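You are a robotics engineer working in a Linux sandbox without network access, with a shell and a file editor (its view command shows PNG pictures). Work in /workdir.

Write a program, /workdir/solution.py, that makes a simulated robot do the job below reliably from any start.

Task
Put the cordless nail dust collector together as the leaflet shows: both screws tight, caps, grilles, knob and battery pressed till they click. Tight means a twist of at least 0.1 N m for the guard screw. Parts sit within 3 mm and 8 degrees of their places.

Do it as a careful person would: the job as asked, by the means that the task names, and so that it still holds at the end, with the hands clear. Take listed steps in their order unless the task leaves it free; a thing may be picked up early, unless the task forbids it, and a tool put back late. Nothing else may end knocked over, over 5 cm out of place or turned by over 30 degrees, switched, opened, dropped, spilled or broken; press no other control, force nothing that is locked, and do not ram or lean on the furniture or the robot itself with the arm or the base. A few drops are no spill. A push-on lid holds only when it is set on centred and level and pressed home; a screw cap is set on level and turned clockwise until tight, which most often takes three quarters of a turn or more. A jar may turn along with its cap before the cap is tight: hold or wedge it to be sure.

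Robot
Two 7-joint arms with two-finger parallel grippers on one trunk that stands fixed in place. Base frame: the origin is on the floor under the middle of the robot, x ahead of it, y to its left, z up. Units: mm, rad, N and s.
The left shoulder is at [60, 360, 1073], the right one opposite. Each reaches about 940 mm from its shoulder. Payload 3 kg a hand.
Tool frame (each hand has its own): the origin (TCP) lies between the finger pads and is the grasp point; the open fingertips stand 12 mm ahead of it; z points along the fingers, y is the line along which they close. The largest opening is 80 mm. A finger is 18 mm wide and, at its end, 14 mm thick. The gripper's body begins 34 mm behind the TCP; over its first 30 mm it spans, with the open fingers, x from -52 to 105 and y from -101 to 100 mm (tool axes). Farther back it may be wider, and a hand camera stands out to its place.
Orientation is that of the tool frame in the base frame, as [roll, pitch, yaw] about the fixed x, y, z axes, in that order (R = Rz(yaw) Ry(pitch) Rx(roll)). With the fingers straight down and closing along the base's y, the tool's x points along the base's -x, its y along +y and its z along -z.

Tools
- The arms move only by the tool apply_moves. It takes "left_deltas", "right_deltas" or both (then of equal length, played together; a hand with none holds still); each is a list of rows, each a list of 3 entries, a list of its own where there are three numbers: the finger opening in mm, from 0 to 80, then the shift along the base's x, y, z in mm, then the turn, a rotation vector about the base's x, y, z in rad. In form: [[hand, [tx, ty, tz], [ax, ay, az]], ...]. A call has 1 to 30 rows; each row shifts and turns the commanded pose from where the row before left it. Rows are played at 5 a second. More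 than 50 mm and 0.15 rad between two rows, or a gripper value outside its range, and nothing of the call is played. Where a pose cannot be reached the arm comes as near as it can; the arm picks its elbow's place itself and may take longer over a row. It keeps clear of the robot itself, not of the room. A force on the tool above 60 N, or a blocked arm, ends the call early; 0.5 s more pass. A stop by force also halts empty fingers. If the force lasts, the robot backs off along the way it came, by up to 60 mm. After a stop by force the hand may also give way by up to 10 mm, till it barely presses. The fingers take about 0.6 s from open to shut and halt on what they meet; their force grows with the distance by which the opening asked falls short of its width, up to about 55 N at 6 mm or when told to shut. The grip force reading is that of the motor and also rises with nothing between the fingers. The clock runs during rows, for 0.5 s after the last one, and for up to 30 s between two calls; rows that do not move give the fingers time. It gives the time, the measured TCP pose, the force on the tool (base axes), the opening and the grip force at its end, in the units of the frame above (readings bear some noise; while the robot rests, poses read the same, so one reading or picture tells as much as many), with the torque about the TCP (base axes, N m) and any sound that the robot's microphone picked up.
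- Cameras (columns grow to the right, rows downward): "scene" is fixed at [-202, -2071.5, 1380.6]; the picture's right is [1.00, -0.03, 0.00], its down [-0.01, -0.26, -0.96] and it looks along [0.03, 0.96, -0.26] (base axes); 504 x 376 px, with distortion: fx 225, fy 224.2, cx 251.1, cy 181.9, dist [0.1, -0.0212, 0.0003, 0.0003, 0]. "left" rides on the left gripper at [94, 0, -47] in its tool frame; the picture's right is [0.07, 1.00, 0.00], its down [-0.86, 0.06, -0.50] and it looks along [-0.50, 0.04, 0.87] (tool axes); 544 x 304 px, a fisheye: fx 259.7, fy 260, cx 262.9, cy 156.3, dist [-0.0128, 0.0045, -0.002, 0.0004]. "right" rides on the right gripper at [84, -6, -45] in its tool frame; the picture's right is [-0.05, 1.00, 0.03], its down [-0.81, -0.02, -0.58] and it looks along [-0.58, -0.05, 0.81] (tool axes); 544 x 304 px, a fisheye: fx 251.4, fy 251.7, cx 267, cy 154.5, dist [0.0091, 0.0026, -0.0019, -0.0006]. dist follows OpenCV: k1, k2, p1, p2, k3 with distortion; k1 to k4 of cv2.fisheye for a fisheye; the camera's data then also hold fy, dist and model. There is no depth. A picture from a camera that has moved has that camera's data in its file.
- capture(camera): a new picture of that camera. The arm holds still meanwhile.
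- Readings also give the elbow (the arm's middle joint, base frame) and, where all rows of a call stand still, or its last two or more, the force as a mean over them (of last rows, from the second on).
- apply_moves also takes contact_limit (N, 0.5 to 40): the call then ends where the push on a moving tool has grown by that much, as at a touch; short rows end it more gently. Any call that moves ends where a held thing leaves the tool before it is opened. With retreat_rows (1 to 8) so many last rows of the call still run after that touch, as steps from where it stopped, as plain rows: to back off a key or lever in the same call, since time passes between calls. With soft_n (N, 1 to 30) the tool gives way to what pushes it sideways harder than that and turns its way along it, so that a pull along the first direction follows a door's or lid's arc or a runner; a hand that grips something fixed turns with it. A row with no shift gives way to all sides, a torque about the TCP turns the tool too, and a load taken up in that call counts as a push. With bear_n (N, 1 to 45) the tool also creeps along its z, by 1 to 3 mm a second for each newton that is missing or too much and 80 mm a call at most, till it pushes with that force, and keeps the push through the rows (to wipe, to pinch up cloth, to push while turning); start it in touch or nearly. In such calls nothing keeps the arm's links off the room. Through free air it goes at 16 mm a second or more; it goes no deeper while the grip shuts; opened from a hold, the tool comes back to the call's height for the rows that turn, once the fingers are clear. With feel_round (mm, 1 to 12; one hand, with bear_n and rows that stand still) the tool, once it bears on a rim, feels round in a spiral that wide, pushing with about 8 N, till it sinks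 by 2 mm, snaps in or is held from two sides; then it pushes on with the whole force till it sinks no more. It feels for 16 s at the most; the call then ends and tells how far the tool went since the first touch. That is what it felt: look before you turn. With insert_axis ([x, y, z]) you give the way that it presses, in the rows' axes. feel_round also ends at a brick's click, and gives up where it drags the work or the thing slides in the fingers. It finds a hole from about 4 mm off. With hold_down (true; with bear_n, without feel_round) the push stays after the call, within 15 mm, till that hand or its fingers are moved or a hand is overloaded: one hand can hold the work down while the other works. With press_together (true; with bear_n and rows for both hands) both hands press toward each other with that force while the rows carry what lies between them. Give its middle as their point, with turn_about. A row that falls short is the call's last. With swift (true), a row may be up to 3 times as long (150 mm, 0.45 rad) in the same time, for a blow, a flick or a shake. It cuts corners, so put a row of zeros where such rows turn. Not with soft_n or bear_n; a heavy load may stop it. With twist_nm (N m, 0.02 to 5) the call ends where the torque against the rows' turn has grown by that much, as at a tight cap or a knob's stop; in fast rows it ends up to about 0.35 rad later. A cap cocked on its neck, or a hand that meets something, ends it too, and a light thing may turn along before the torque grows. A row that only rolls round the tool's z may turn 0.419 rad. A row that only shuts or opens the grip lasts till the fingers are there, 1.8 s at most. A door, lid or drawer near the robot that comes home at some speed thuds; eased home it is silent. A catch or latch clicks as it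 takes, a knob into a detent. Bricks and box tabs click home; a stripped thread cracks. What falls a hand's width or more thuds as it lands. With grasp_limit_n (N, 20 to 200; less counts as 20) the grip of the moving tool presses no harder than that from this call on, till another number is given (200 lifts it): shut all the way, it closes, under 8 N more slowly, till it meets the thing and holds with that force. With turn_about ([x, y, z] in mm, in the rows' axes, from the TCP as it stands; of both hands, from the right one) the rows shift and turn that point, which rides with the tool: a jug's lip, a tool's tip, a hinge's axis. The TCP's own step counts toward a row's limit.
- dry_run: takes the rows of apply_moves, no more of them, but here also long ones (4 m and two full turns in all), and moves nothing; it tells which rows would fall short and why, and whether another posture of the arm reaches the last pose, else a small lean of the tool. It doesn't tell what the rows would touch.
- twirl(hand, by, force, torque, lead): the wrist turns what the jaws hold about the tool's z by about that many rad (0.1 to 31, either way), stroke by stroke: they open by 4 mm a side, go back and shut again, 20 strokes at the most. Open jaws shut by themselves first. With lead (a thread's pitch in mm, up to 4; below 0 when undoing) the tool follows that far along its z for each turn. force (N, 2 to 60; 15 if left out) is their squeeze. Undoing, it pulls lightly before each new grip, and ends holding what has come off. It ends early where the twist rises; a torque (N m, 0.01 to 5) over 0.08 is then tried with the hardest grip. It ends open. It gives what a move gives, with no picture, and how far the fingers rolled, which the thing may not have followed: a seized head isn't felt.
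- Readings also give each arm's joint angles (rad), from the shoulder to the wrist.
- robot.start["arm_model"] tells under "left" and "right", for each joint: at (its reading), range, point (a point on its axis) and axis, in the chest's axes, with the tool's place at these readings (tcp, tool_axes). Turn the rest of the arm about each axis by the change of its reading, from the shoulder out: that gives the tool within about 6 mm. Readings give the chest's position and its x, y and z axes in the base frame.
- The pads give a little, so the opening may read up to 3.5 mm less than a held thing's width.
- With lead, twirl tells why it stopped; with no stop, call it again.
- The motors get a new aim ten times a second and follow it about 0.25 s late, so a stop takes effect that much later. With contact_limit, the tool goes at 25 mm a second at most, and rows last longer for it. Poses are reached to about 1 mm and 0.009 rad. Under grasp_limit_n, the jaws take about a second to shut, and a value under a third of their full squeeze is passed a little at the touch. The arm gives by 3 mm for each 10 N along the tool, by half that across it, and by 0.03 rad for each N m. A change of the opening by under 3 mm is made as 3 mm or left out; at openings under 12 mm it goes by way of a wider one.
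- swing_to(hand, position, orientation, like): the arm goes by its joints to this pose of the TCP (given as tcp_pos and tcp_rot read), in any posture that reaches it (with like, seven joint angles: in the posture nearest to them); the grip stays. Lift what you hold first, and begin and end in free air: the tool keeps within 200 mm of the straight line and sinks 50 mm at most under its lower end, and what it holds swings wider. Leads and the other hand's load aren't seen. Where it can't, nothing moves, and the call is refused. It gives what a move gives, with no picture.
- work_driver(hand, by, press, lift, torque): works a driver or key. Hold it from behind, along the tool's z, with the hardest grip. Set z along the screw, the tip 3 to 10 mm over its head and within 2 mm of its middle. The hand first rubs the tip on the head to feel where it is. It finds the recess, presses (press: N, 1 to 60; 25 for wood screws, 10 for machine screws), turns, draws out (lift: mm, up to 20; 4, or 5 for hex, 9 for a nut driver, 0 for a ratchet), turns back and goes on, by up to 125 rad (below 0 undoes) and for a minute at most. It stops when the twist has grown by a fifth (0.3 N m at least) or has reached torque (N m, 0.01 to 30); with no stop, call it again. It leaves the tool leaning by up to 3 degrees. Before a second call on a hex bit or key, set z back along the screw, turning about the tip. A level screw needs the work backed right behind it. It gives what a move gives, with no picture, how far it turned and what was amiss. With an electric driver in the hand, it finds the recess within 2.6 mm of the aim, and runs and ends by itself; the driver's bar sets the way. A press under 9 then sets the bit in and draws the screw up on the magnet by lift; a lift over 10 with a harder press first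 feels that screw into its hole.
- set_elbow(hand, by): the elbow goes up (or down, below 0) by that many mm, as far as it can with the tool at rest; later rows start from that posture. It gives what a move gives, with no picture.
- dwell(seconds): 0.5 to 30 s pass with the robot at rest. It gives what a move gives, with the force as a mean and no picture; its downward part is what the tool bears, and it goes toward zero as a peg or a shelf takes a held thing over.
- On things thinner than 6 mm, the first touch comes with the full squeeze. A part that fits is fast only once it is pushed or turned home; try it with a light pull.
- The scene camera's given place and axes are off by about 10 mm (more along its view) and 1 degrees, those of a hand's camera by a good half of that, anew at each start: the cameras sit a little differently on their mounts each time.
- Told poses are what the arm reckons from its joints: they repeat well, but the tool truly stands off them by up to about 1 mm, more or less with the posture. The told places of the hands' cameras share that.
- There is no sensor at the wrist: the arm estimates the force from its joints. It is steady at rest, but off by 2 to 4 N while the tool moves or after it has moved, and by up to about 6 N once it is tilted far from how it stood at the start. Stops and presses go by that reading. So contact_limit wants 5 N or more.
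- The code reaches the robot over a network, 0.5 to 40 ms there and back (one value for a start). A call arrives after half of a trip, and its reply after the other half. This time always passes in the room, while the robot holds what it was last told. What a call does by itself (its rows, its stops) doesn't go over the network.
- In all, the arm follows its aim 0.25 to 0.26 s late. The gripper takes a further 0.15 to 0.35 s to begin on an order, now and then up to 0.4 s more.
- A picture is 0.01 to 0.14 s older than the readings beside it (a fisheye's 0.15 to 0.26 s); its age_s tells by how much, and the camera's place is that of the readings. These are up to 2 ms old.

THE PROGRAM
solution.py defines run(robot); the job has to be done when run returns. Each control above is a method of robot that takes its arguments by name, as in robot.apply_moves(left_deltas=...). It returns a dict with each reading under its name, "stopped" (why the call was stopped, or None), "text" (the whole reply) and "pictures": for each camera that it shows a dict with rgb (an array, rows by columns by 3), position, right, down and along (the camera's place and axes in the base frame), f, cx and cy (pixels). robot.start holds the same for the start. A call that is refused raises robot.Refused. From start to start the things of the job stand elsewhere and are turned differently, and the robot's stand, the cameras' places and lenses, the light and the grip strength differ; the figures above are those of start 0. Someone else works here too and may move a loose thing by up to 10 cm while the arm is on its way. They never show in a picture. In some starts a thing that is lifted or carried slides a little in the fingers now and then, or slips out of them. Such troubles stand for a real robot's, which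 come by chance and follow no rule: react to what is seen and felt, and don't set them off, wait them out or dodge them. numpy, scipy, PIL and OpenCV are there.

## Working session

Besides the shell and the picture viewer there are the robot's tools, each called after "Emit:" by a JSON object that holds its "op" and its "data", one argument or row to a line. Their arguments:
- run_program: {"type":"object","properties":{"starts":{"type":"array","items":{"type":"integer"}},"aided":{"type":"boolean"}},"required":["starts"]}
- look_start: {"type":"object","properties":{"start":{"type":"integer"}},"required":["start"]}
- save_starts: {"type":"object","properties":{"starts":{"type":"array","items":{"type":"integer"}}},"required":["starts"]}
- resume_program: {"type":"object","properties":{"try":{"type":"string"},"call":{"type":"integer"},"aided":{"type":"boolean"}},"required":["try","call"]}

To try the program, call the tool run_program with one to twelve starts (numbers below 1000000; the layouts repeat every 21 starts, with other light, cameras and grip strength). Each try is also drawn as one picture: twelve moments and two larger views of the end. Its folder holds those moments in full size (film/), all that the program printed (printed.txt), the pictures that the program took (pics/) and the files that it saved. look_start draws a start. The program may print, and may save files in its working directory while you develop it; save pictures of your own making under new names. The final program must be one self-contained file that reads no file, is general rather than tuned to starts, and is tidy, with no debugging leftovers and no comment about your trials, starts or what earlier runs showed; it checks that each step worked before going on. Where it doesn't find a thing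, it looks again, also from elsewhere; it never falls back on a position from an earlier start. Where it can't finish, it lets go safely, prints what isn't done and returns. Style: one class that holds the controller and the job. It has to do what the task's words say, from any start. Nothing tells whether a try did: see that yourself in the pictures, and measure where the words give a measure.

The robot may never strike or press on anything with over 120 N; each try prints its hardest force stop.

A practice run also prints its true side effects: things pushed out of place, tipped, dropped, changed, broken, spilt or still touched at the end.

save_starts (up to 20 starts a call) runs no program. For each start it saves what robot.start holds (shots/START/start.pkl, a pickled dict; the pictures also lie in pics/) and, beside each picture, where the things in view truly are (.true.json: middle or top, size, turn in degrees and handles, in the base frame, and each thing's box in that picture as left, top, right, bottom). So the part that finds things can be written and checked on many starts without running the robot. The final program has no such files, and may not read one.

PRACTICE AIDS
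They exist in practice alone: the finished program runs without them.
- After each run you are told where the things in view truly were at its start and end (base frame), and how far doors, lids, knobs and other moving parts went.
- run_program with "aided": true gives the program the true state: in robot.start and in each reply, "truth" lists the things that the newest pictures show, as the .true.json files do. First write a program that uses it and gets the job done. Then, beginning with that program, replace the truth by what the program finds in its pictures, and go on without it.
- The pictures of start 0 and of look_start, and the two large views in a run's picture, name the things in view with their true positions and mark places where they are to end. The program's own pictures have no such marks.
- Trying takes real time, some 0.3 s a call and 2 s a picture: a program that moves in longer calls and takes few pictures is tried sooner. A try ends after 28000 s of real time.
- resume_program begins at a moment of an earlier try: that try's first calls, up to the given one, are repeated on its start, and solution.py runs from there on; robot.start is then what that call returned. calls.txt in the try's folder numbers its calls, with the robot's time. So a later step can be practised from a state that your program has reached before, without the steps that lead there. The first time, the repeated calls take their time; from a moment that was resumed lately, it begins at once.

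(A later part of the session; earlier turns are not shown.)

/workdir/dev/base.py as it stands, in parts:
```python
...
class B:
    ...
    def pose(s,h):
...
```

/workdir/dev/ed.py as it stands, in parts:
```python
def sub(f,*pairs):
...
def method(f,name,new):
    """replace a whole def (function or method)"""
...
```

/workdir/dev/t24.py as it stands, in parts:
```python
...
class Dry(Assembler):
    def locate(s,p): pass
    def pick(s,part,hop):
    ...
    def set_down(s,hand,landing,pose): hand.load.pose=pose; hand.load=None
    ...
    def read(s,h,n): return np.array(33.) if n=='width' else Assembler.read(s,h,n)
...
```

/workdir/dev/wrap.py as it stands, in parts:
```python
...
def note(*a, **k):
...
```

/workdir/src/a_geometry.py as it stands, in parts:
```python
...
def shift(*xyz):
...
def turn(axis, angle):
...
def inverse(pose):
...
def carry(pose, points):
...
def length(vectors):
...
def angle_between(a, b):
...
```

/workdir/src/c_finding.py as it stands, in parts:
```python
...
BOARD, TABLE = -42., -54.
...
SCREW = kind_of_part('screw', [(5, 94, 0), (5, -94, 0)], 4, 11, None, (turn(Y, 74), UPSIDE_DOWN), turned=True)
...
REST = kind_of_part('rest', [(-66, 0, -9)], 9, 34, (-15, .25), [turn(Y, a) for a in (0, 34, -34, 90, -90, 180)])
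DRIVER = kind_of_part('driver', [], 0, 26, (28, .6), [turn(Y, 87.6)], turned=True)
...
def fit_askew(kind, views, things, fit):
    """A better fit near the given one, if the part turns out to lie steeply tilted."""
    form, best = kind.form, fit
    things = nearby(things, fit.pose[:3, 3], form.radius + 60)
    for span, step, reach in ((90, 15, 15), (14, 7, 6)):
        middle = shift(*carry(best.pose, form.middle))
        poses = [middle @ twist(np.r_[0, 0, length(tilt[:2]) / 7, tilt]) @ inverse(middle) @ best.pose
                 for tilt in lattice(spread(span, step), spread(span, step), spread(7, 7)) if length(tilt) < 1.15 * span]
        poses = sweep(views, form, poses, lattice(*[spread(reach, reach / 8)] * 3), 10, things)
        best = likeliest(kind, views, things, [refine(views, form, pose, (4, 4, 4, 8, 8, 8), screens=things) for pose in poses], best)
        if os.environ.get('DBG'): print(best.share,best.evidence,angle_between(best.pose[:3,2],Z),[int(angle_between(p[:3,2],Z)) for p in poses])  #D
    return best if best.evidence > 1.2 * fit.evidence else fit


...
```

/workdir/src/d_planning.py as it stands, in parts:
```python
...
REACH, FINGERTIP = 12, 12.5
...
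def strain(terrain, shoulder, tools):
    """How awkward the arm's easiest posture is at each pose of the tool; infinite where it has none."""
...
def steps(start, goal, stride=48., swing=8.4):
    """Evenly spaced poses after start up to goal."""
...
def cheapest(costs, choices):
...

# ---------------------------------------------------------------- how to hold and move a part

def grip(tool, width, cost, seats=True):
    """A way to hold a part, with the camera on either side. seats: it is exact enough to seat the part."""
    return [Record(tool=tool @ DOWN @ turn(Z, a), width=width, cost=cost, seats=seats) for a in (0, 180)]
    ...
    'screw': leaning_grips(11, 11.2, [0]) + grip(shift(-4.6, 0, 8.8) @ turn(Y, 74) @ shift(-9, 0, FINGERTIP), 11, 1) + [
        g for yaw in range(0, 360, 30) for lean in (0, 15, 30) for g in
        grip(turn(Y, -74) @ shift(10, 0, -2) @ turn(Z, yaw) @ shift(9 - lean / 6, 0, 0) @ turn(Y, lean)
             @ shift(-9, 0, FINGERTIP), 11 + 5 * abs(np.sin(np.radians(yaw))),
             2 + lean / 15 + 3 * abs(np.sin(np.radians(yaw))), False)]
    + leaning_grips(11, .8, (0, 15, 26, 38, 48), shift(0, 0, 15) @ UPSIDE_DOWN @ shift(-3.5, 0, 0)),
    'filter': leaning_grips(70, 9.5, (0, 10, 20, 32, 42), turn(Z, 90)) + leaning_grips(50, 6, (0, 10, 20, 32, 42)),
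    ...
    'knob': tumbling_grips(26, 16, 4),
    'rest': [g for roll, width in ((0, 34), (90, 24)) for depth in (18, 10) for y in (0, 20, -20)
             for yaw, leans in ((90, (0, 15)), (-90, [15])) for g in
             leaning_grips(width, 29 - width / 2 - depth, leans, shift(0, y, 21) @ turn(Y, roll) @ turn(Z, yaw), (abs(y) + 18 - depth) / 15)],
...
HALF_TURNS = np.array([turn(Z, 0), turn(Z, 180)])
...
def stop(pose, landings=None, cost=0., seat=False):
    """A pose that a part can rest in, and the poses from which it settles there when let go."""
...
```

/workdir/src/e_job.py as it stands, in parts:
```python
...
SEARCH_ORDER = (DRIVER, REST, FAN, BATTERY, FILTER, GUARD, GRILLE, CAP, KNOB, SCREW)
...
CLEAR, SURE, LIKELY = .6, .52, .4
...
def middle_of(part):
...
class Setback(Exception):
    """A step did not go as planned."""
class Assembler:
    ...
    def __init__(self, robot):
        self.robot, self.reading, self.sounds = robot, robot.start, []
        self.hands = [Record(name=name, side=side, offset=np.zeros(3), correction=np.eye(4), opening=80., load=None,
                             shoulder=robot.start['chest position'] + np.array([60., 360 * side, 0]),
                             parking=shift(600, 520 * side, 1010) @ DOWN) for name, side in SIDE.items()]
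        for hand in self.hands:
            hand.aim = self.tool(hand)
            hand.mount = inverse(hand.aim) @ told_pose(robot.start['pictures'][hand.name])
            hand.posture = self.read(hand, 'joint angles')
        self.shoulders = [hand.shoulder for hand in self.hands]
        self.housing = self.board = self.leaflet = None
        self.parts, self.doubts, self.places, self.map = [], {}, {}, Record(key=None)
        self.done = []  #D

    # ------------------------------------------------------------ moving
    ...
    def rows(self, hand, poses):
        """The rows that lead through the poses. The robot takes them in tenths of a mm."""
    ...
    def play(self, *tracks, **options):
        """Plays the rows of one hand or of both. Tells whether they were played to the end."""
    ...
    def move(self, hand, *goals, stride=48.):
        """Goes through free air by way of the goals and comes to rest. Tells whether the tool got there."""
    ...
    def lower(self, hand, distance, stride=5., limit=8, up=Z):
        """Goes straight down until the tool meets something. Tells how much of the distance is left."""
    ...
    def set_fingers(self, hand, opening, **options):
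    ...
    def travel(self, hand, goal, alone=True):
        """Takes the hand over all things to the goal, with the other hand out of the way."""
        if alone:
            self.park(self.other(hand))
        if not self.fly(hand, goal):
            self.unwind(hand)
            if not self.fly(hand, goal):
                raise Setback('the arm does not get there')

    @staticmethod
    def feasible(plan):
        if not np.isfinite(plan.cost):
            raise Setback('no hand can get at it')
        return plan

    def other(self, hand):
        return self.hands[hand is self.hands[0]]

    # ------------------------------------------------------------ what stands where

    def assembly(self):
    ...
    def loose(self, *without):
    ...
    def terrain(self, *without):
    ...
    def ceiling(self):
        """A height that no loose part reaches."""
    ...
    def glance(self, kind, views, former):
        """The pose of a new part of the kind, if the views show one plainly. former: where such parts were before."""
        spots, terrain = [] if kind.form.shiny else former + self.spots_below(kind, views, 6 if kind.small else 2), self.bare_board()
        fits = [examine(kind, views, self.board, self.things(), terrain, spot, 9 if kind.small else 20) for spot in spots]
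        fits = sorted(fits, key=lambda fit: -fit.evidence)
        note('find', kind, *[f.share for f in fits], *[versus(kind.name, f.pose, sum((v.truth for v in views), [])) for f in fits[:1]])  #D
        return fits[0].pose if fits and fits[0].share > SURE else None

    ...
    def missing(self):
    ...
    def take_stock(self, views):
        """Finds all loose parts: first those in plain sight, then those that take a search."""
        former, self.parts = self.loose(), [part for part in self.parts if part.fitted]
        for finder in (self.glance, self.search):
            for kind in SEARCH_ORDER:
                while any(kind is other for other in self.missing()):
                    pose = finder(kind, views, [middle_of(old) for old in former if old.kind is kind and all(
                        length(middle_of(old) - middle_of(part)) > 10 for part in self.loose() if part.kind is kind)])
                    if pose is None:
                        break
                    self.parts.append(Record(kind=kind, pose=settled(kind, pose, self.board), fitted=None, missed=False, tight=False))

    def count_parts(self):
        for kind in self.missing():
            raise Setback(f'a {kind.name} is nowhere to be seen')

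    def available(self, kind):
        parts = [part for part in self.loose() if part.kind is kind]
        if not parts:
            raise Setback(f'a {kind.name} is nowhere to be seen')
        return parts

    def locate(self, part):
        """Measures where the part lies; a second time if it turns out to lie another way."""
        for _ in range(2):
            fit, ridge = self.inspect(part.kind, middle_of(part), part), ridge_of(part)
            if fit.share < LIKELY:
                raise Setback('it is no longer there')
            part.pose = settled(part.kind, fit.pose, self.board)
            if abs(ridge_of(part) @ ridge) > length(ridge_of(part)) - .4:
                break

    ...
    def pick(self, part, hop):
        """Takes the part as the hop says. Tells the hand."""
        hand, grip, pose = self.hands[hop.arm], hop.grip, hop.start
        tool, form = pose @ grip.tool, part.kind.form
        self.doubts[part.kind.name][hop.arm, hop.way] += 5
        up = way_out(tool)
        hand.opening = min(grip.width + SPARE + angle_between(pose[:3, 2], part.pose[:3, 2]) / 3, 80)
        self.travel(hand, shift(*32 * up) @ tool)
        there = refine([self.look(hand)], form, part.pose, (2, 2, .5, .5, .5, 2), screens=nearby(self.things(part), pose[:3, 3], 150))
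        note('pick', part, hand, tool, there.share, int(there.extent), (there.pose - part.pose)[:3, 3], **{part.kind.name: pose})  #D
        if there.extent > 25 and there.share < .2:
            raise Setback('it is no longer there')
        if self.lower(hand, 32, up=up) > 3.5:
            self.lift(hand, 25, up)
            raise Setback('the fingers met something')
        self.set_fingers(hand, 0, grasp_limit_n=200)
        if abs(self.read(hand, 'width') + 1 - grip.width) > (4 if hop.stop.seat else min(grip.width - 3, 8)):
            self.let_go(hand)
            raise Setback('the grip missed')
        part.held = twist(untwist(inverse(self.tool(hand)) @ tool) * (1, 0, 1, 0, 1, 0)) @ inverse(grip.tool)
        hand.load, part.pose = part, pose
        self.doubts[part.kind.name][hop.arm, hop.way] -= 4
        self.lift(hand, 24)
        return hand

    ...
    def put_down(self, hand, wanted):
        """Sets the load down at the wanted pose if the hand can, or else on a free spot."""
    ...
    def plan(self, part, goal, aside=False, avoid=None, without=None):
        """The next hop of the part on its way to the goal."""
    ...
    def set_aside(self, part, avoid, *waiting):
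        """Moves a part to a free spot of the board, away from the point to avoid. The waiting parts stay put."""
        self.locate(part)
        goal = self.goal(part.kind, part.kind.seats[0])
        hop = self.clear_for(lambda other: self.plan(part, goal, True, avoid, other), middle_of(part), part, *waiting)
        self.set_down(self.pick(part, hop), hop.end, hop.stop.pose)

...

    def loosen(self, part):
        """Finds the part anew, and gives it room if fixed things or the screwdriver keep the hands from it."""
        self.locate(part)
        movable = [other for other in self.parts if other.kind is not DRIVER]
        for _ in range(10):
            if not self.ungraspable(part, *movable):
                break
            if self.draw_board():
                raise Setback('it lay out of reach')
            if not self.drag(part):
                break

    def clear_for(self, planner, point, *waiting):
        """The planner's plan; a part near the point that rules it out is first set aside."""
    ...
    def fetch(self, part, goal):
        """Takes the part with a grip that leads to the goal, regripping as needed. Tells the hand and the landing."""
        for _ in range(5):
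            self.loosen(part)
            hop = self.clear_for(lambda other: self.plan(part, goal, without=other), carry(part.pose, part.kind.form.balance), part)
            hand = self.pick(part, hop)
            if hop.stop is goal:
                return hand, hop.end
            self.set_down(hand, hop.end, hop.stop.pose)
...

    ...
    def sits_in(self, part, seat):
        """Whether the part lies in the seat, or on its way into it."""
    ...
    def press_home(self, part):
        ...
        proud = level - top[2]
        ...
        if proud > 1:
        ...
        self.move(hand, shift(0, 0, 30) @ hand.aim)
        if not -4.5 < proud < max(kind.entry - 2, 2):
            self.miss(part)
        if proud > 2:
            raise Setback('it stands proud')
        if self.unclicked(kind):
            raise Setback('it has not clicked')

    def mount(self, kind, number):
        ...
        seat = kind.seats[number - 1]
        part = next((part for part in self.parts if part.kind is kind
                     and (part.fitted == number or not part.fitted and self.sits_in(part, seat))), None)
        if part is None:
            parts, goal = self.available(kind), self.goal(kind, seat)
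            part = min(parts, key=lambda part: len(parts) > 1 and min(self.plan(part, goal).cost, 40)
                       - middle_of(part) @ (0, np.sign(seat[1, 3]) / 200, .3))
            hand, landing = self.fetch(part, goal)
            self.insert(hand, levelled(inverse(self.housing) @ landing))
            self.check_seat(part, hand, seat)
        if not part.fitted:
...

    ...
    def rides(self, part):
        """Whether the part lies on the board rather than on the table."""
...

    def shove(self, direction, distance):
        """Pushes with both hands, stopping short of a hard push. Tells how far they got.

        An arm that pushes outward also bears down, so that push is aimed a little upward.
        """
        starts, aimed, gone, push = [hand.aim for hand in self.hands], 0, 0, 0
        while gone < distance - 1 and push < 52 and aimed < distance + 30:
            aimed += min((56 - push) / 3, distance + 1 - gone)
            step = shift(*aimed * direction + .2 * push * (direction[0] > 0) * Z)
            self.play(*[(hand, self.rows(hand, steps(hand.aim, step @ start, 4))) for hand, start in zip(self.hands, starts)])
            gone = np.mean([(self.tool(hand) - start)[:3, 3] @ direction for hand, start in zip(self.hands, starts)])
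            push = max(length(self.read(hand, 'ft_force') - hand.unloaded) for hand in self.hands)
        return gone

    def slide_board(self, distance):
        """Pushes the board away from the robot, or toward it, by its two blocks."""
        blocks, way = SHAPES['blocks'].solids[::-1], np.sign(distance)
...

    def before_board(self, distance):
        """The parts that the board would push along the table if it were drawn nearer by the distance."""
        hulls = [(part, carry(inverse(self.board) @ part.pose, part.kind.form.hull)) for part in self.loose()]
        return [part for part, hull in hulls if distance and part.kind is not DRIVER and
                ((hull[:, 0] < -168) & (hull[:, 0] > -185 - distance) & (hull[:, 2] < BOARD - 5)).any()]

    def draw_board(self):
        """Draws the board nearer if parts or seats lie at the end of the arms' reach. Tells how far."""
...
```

```bash
cd /workdir && python3 - <<'E'
exec(open('/workdir/dev/ed.py').read())
sub('c','''        if os.environ.get('DBG'): print(best.share,best.evidence,angle_between(best.pose[:3,2],Z),[int(angle_between(p[:3,2],Z)) for p in poses])  #D
''','')
sub('d','''        g for yaw in range(0, 360, 30) for lean in (0, 15, 30) for g in
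        grip(turn(Y, -74) @ shift(10, 0, -2) @ turn(Z, yaw) @ shift(9 - lean / 6, 0, 0) @ turn(Y, lean)
             @ shift(-9, 0, FINGERTIP), 11 + 5 * abs(np.sin(np.radians(yaw))),
             2 + lean / 15 + 3 * abs(np.sin(np.radians(yaw))), False)]
''','''        g for yaw in range(0, 360, 18) for lean, corner in ((0, 9), (10, 5), (32, 4)) for g in
        grip(turn(Y, -74) @ shift(10, 0, -2) @ turn(Z, yaw) @ shift(corner, 0, 0) @ turn(Y, lean)
             @ shift(-9, 0, FINGERTIP), 11 + 5 * abs(np.sin(np.radians(yaw))),
             5.6 - .4 * corner + 3 * abs(np.sin(np.radians(yaw))), False)]
''',
'''((0, 34), (90, 24)) for depth in (18, 10) for y in (0, 20, -20)
''','''((0, 34), (90, 24), (180, 34)) for depth in (18, 10) for y in (0, 20, -20) if y or roll < 180
''',
'''

# ---------------------------------------------------------------- how to hold and move a part
''','''

def meeting(terrain, shoulders, place, across):
    """Poses in which two tools face each other at the place. across leads from the first to the second."""
    tools = [shift(*place) @ turn(Z, heading) @ turn(X, 90 * np.sign(shoulders[0][1])) @ turn(Z, roll)
             for heading in spread(30, 15) for roll in range(0, 360, 15)]
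    pairs = np.array([(tool, tool @ across @ spin) for tool in tools for spin in HALF_TURNS])
    return cheapest(sum(strain(terrain, shoulder, pairs[:, arm] @ shift(0, 0, -back))
                        for arm, shoulder in enumerate(shoulders) for back in (0, 90))[None], pairs)


# ---------------------------------------------------------------- how to hold and move a part
''')
sub('e','''        self.parts, self.doubts, self.places, self.map = [], {}, {}, Record(key=None)
''','''        self.parts, self.doubts, self.places, self.map = [], {}, {}, Record(key=None)
        self.vanished, self.jammed = [], False
''',
'''        fits = sorted(fits, key=lambda fit: -fit.evidence)
        note('find\'''','''        gone = [middle_of(part) for part in self.vanished if part.kind is kind]
        fits = sorted((fit for fit in fits if all(length(carry(fit.pose, kind.form.middle) - spot) > 15 for spot in gone)),
                      key=lambda fit: -fit.evidence)
        note('find\'''',
'''            if fit.share < LIKELY:
                raise Setback('it is no longer there')
''','''            if fit.share < LIKELY:
                self.vanished.append(part)
                raise Setback('it is no longer there')
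''','there.share < .2:','there.share < .3:',
'''        self.locate(part)
        goal = self.goal(part.kind, part.kind.seats[0])
''','''        self.loosen(part)
        goal = self.goal(part.kind, part.kind.seats[0])
''',
'''    def loosen(self, part):''','''    def loosen(self, part, may_draw=False):''','''            if self.draw_board():''','''            if may_draw and self.draw_board():''',
'''    @staticmethod
    def miss(part):
        """A part that is not felt in its seat counts as loose again if that happens twice."""
''','''    def miss(self, part):
        """A part that is not felt in its seat has to be taken anew if that happens twice."""
        self.jammed = part.missed
''',
'''        if not -4.5 < proud < max(kind.entry - 2, 2):
            self.miss(part)
        if proud > 2:
            raise Setback('it stands proud')
''','''        if not -4.5 < proud < 2:
            self.miss(part)
''',
'''        part = next((part for part in self.parts if part.kind is kind
                     and (part.fitted == number or not part.fitted and self.sits_in(part, seat))), None)
        if part is None:
''','''        part = next((part for part in self.parts if part.kind is kind
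                     and (part.fitted == number or not part.fitted and not self.jammed and self.sits_in(part, seat))), None)
        if part is None:
            for other in self.loose():
                if other.kind is not kind and (np.abs(carry(inverse(self.housing), middle_of(other))[:2]) < (80, 120)).all():
                    self.set_aside(other, middle_of(other))
''',
'''            hand, landing = self.fetch(part, goal)
''','''            hand, landing = self.fetch(part, goal)
            self.jammed = False
''',
'''        parts = [part for part in self.loose() if part.kind is kind]
        if not parts:
            raise Setback(f'a {kind.name} is nowhere to be seen')
        return parts
''','''        if any(kind is other for other in self.missing()):
            raise Setback(f'a {kind.name} is nowhere to be seen')
        return [part for part in self.loose() if part.kind is kind]
''',
'''        for kind in self.missing():
            raise Setback(f'a {kind.name} is nowhere to be seen')
''','''        for kind in SEARCH_ORDER:
            self.available(kind)
''')
method('e','fetch','''    def hand_over(self, giver):
        """Passes the wrist rest to the other hand, which takes it from the opposite side. Tells that hand."""
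        part, taker, back = giver.load, self.other(giver), shift(0, 0, -90)
        across = part.held @ shift(0, 0, 42) @ turn(X, 180) @ inverse(part.held)
        place = giver.shoulder * X + (500, 0, self.ceiling() + 190)
        offer, tool = self.feasible(meeting(self.terrain(), [giver.shoulder, taker.shoulder], place, across)).choice
        self.travel(giver, offer)
        taker.opening = 70
        self.travel(taker, tool @ back, alone=False)
        if self.lower(taker, 90, up=-tool[:3, 2]) < 3:
            self.set_fingers(taker, 0, grasp_limit_n=200)
        if abs(self.read(taker, 'width') - REST.breadth) < 4:
            part.held, taker.load = inverse(self.tool(taker)) @ self.tool(giver) @ part.held, part
        free = giver if taker.load else taker
        free.load = None
        self.set_fingers(free, 70)
        self.move(free, free.aim @ back, stride=20)
        return self.other(free)

    def fetch(self, part, goal):
        """Takes the part with a grip that leads to the goal, regripping as needed. Tells the hand and the landing."""
        for _ in range(6):
            self.loosen(part, may_draw=True)
            on_its_back = part.kind is REST and part.pose[2, 2] < -.7
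            hop = self.clear_for(lambda other: self.plan(part, stop(part.pose) if on_its_back else goal, without=other),
                                 carry(part.pose, part.kind.form.balance), part)
            hand = self.pick(part, hop)
            if hop.stop is goal:
                return hand, hop.end
            if on_its_back:
                self.put_down(self.hand_over(hand), part.pose)
            else:
                self.set_down(hand, hop.end, hop.stop.pose)
        raise Setback('it does not come to lie the right way')
''')
method('e','shove','''    def shove(self, direction, distance):
        """Pushes with both hands, stopping short of a hard push. Tells how far they got.

        An arm that pushes outward also bears down, so that push is aimed a little upward.
        """
        starts, aimed, gone, pushes = [hand.aim for hand in self.hands], 0, 0, [0]
        while gone < distance - 1 and min(pushes[-4:]) < 48 and aimed < distance + 30:
            aimed += min((54 - pushes[-1]) / 4, 7, distance + 2 - gone)
            step = shift(*aimed * direction + .25 * pushes[-1] * (direction[0] > 0) * Z)
            self.play(*[(hand, self.rows(hand, steps(hand.aim, step @ start))) for hand, start in zip(self.hands, starts)])
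            gone = np.mean([(self.tool(hand) - start)[:3, 3] @ direction for hand, start in zip(self.hands, starts)])
            pushes.append(max(length(self.read(hand, 'ft_force') - hand.unloaded) for hand in self.hands))
            if self.reading['stopped']:
                break
        return gone
''')
method('e','before_board','''    def before_board(self, distance):
        """The parts that the board would push along the table if it were drawn nearer by the distance, or that might roll off it."""
        hulls = [(part, carry(inverse(self.board) @ part.pose, part.kind.form.hull)) for part in self.loose()]
        return [part for part, hull in hulls if distance and part.kind is not DRIVER and (
            ((hull[:, 0] < -168) & (hull[:, 0] > -185 - distance) & (hull[:, 2] < BOARD - 5)).any()
            or part.kind in (REST, SCREW) and self.rides(part) and hull[:, 0].mean() - part.kind.height < -170)]
''')
E
grep -h "pick screw.*t180\|pick screw.*/180" runs/049*/log.txt | cut -c1-150; cat dev/t24.py; python3 dev/fake.py
```

```text
#510 pick screw left <[683. 126. 739.] [-42.  24.] 60> 1.19 73 [-0.8  0.   0. ] screw@[681. 122. 730.] err[1.  0.4 0.3] t180/180
#506 pick screw left <[602. -78. 744.] [ -2. -48.] 178> 0.80 73 [ 0.  -0.4  0. ] screw@[606. -79. 735.] err[-0.2  0.5  0.5] t180/180
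"""dry planning of the whole job: t24.py layout.. | run:call"""
exec(open('/workdir/dev/off.py').read())
import io
class Dry(Assembler):
    def locate(s,p): pass
    def pick(s,part,hop):
        hand=s.hands[hop.arm]; hand.load=part; part.held=inverse(hop.grip.tool); l=[angle_between((p@hop.grip.tool)[:3,2],-Z) for p in (hop.start,hop.end)]
        if not hop.stop.seat or hop.cost>5.5: out.append('%s%s%.0f(%.0f,%.0f)%s'%(part.kind.name[:3],'LR'[hop.arm],hop.cost,*l,'' if hop.stop.seat else '>'))
        return hand
    def insert(s,hand,seat): hand.load=None
    def check_seat(s,*a): pass
    def set_down(s,hand,landing,pose): hand.load.pose=pose; hand.load=None
    def press_home(s,p): pass
    def run_down(s,p): p.seat=shift(*p.seat[:2,3],-THREAD)
    def look_again(s): pass
    def survey(s): pass
    def park(s,h): pass
    def read(s,h,n): return np.array(33.) if n=='width' else Assembler.read(s,h,n)
    def drive(s,h,stroke): return True
    def aim_driver(s,h,screw,b): out.append('d%.0f'%driver_stroke(s.terrain(),h.shoulder,s.head_of(screw),h.load.held,b).cost)
    def persist(s,step,*a):
        try: step(*a)
        except Setback as e: out.append('FAIL:%s:%s'%(a[0].name if a else step.__name__,str(e)[:7])); dump(state(s),'dev/stock99.pk'); raise
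    def slide_board(s,distance):
        for hand,block in zip(s.hands,SHAPES['blocks'].solids[::-1]): s.clear_for(lambda o:pushing(s.terrain(o),hand.shoulder,s.board,block,np.sign(distance)),carry(s.board,block.hull.mean(0)))
        S=shift(*s.board[:3,0]*distance); s.housing=s.follow_board(S)@s.housing; out.append('[%d]'%distance)
checkpoint=inspect=lambda *a:0
for n in sys.argv[1:]:
    a=restore('runs/%s/ck%04d.pk'%(n.split(':')[0],int(n.split(':')[1])) if ':' in n else 'dev/stock%s.pk'%n); a.__class__=Dry; DEV.log=io.StringIO(); out=[]; t0=time.time(); a.work(); print(n,'%.0fs'%(time.time()-t0),*out,flush=True)
    if os.environ.get('V'): print(DEV.log.getvalue())
show(tile([],1))
69.82058750000016 10
False 43
```

```bash
cd /workdir && ls dev src && wc -l src/* && cat dev/wrap.py
```

```text
dev:
base.py
build.py
cmp.py
collect1.py
ed.py
fake.py
geo.py
lg.sh
lst.py
lst2.py
lst3.py
m_collect.py
m_drag.py
m_drv.py
m_once.py
m_only.py
m_stress.py
m_three.py
meas.py
mont.py
off.py
off_old.py
par.sh
pk.py
screws.pk
sm.sh
stock1.pk
stock13.pk
stock15.pk
stock16.pk
stock2.pk
stock20.pk
stock3.pk
stock4.pk
stock5.pk
stock6.pk
stock7.pk
stock99.pk
t1.py
t10.py
t11.py
t12.py
t13.py
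t14.py
t15.py
t16.py
t17.py
t18.py
t19.py
t2.py
t20.py
t21.py
t22.py
t23.py
t24.py
t25.py
t26.py
t27.py
t28.py
t29.py
t3.py
t30.py
t31.py
t32.py
t33.py
t34.py
t35.py
t36.py
t37.py
t38.py
t39.py
t4.py
t40.py
t41.py
t42.py
t43.py
t44.py
t45.py
t46.py
t47.py
t5.py
t6.py
t7.py
t8.py
t9.py
wrap.py

src:
a_geometry.py
b_vision.py
c_finding.py
d_planning.py
e_job.py
f_run.py
   224 src/a_geometry.py
   264 src/b_vision.py
   234 src/c_finding.py
   398 src/d_planning.py
   857 src/e_job.py
    55 src/f_run.py
  2032 total

# ======================= DEV WRAPPER
import pickle, time, os, traceback
np.set_printoptions(precision=1, suppress=True, linewidth=200)
cv2.setNumThreads(1)
KINDS = {k.name: k for k in (FAN, CAP, GUARD, SCREW, FILTER, GRILLE, BATTERY, KNOB, REST, DRIVER)}
NAMES={'fan':'fan wheel','cap':'hub cap','guard':'fan guard','screw':'guard screw','filter':'filter cartridge','grille':'filter grille','battery':'battery pack','knob':'speed knob','rest':'wrist rest','driver':'cross screwdriver','housing':'dust collector housing','board':'dust collector board','leaflet':'dust collector leaflet'}
STD=('time_s','left_tcp','right_tcp','left_ft','right_ft','left_mom','right_mom','left_wid','right_wid','left_grip','right_grip','left_joint','right_joint','left_elbow','right_elbow','chest','left joints allow','right joints allow','left_mean','right_mean')
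DEV = Record(log=None, calls=0, truth=[], t0=time.time(), sim=0, pic=None)
class Pk(pickle.Pickler):
    def persistent_id(s, o):
        if isinstance(o, Record) and KINDS.get(getattr(o, 'name', None)) is o: return o.name
class Up(pickle.Unpickler):
    def persistent_load(s, n): return KINDS[n]
def dump(o, f):
    with open(f, 'wb') as h: Pk(h).dump(o)
def undump(f): return Up(open(f, 'rb')).load()
def fmt(a):
    if isinstance(a, (float, np.floating)): return '%.2f' % a
    if isinstance(a, np.ndarray) and a.shape == (4, 4): return '<%s %s %.0f>' % (a[:3, 3].round(), lean_and_yaw(a)[0][:2].round(), lean_and_yaw(a)[1])
    if isinstance(a, Record): return getattr(a, 'name', None) or (a.kind.name if hasattr(a, 'kind') else '.')
    return str(a)
def versus(name, pose, truth=None):
    c = carry(pose, SHAPES[name].middle); T = [t for t in (truth or DEV.truth) if t['name'] == NAMES[name]]
    if not T: return '%s@%s t%.0f' % (name, c, angle_between(pose[:3, 2], Z))
    t = min(T, key=lambda t: length(c - t['centre']))
    return '%s@%s err%s t%.0f/%d' % (name, c.round(), c - t['centre'], angle_between(pose[:3, 2], Z), t['tilt'])
def note(*a, **k):
    if DEV.log: print('#%d' % DEV.calls, *map(fmt, a), *[versus(n, p) for n, p in k.items()], file=DEV.log, flush=True)
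class Proxy:
    def __init__(s, robot): s.r = robot; s.start = robot.start; s.Refused = robot.Refused
    def __getattr__(s, name):
        def call(**k):
            t = time.time(); o = getattr(s.r, name)(**k); DEV.calls += 1
            if name == 'capture':
                DEV.truth = o.get('truth') or []; DEV.pic = dict(o['pictures'][k['camera']])
            elif name != 'dry_run':
                h = k.get('hand') or ('left' if 'left_deltas' in k else 'right'); DEV.sim = o['time_s']
                txt = '|'.join(l for l in o['text'].split('\n') if not l.startswith(STD))
                txt = re.sub(r'stopped in row (\d+).*?the force on the tool changed[^|]*', r'TOUCH\1', txt); txt = re.sub(r'stops so far[^|]*', '', txt)
                print('  %d %s%s n%d t%.0f/%.0f' % (DEV.calls, h[0], '' if name == 'apply_moves' else ' ' + name, len(k.get(h + '_deltas', ())), o['time_s'], time.time() - DEV.t0), np.array(o[h + '_tcp_pos']), 'F', np.array(o[h + '_ft_force']).round(), 'M%.2f' % o[h + '_moment'][2],
                      'w%.1f/%.0f' % (o[h + '_width'], o[h + '_grip_force']), *['%s=%s' % (a[:5], b) for a, b in k.items() if np.isscalar(b) and a != 'hand'], txt[:260], file=DEV.log, flush=True)
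            return o
        return call
def pack(v): return dict(vars(altered(v, image=v.image.astype(np.uint8), grain=None, glint=None, screens=None, colour=None)), opening=v.opening)
def unpack(d):
    v = Record(**{**d, **layers(d['image'].astype(np.float32)), 'screens': [(fingers(d['opening']), d['tool'])]}); del v.colour
    return v
_look = Assembler.look
def look(self, hand):
    v = _look(self, hand); v.opening = float(self.read(hand, 'width')); v.truth = DEV.truth; v.call = DEV.calls; v.hand = hand.name
    dump((pack(v), state(self)), 'v%04d.pk' % DEV.calls); return v
Assembler.look = look
def state(self): return {k: v for k, v in vars(self).items() if k not in ('robot', 'map', 'views')}
def checkpoint(self, tag):
    dump(state(self), 'ck%04d.pk' % DEV.calls); note('=====', tag)
def restore(f, robot=None):
    a = Assembler.__new__(Assembler); vars(a).update(undump(f) if isinstance(f, str) else f); a.robot = robot; a.map = Record(key=None); a.views = []
    vars(a).setdefault('places', {}); [vars(p).setdefault(k, False) for p in a.parts for k in ('tight','missed')]
    return a
def run(robot):
    DEV.log = open('log.txt', 'w')
    if RESUME and robot.start.get('time_s', 9) > 1:
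        C = [(restore('/workdir/runs/%s/ck%04d.pk' % r, Proxy(robot)), r) for r in RESUME]
        a, r = min(C, key=lambda c: sum(length(np.subtract(c[0].reading[k], robot.start[k])) for k in ('left_tcp_pos', 'right_tcp_pos') if k in robot.start)); DEV.calls = r[1]; note('resumed', r)
    else: a = Assembler(Proxy(robot))
    try: MAIN(a)
    except Exception: print(traceback.format_exc()[-600:]); note(traceback.format_exc())
    print('sim %.0f real %.0f cpu %.0f calls %d rss %d' % (DEV.sim, time.time() - DEV.t0, time.process_time(), DEV.calls, __import__('resource').getrusage(0).ru_maxrss // 1024))
RESUME = None
def MAIN(a): a.work()
```

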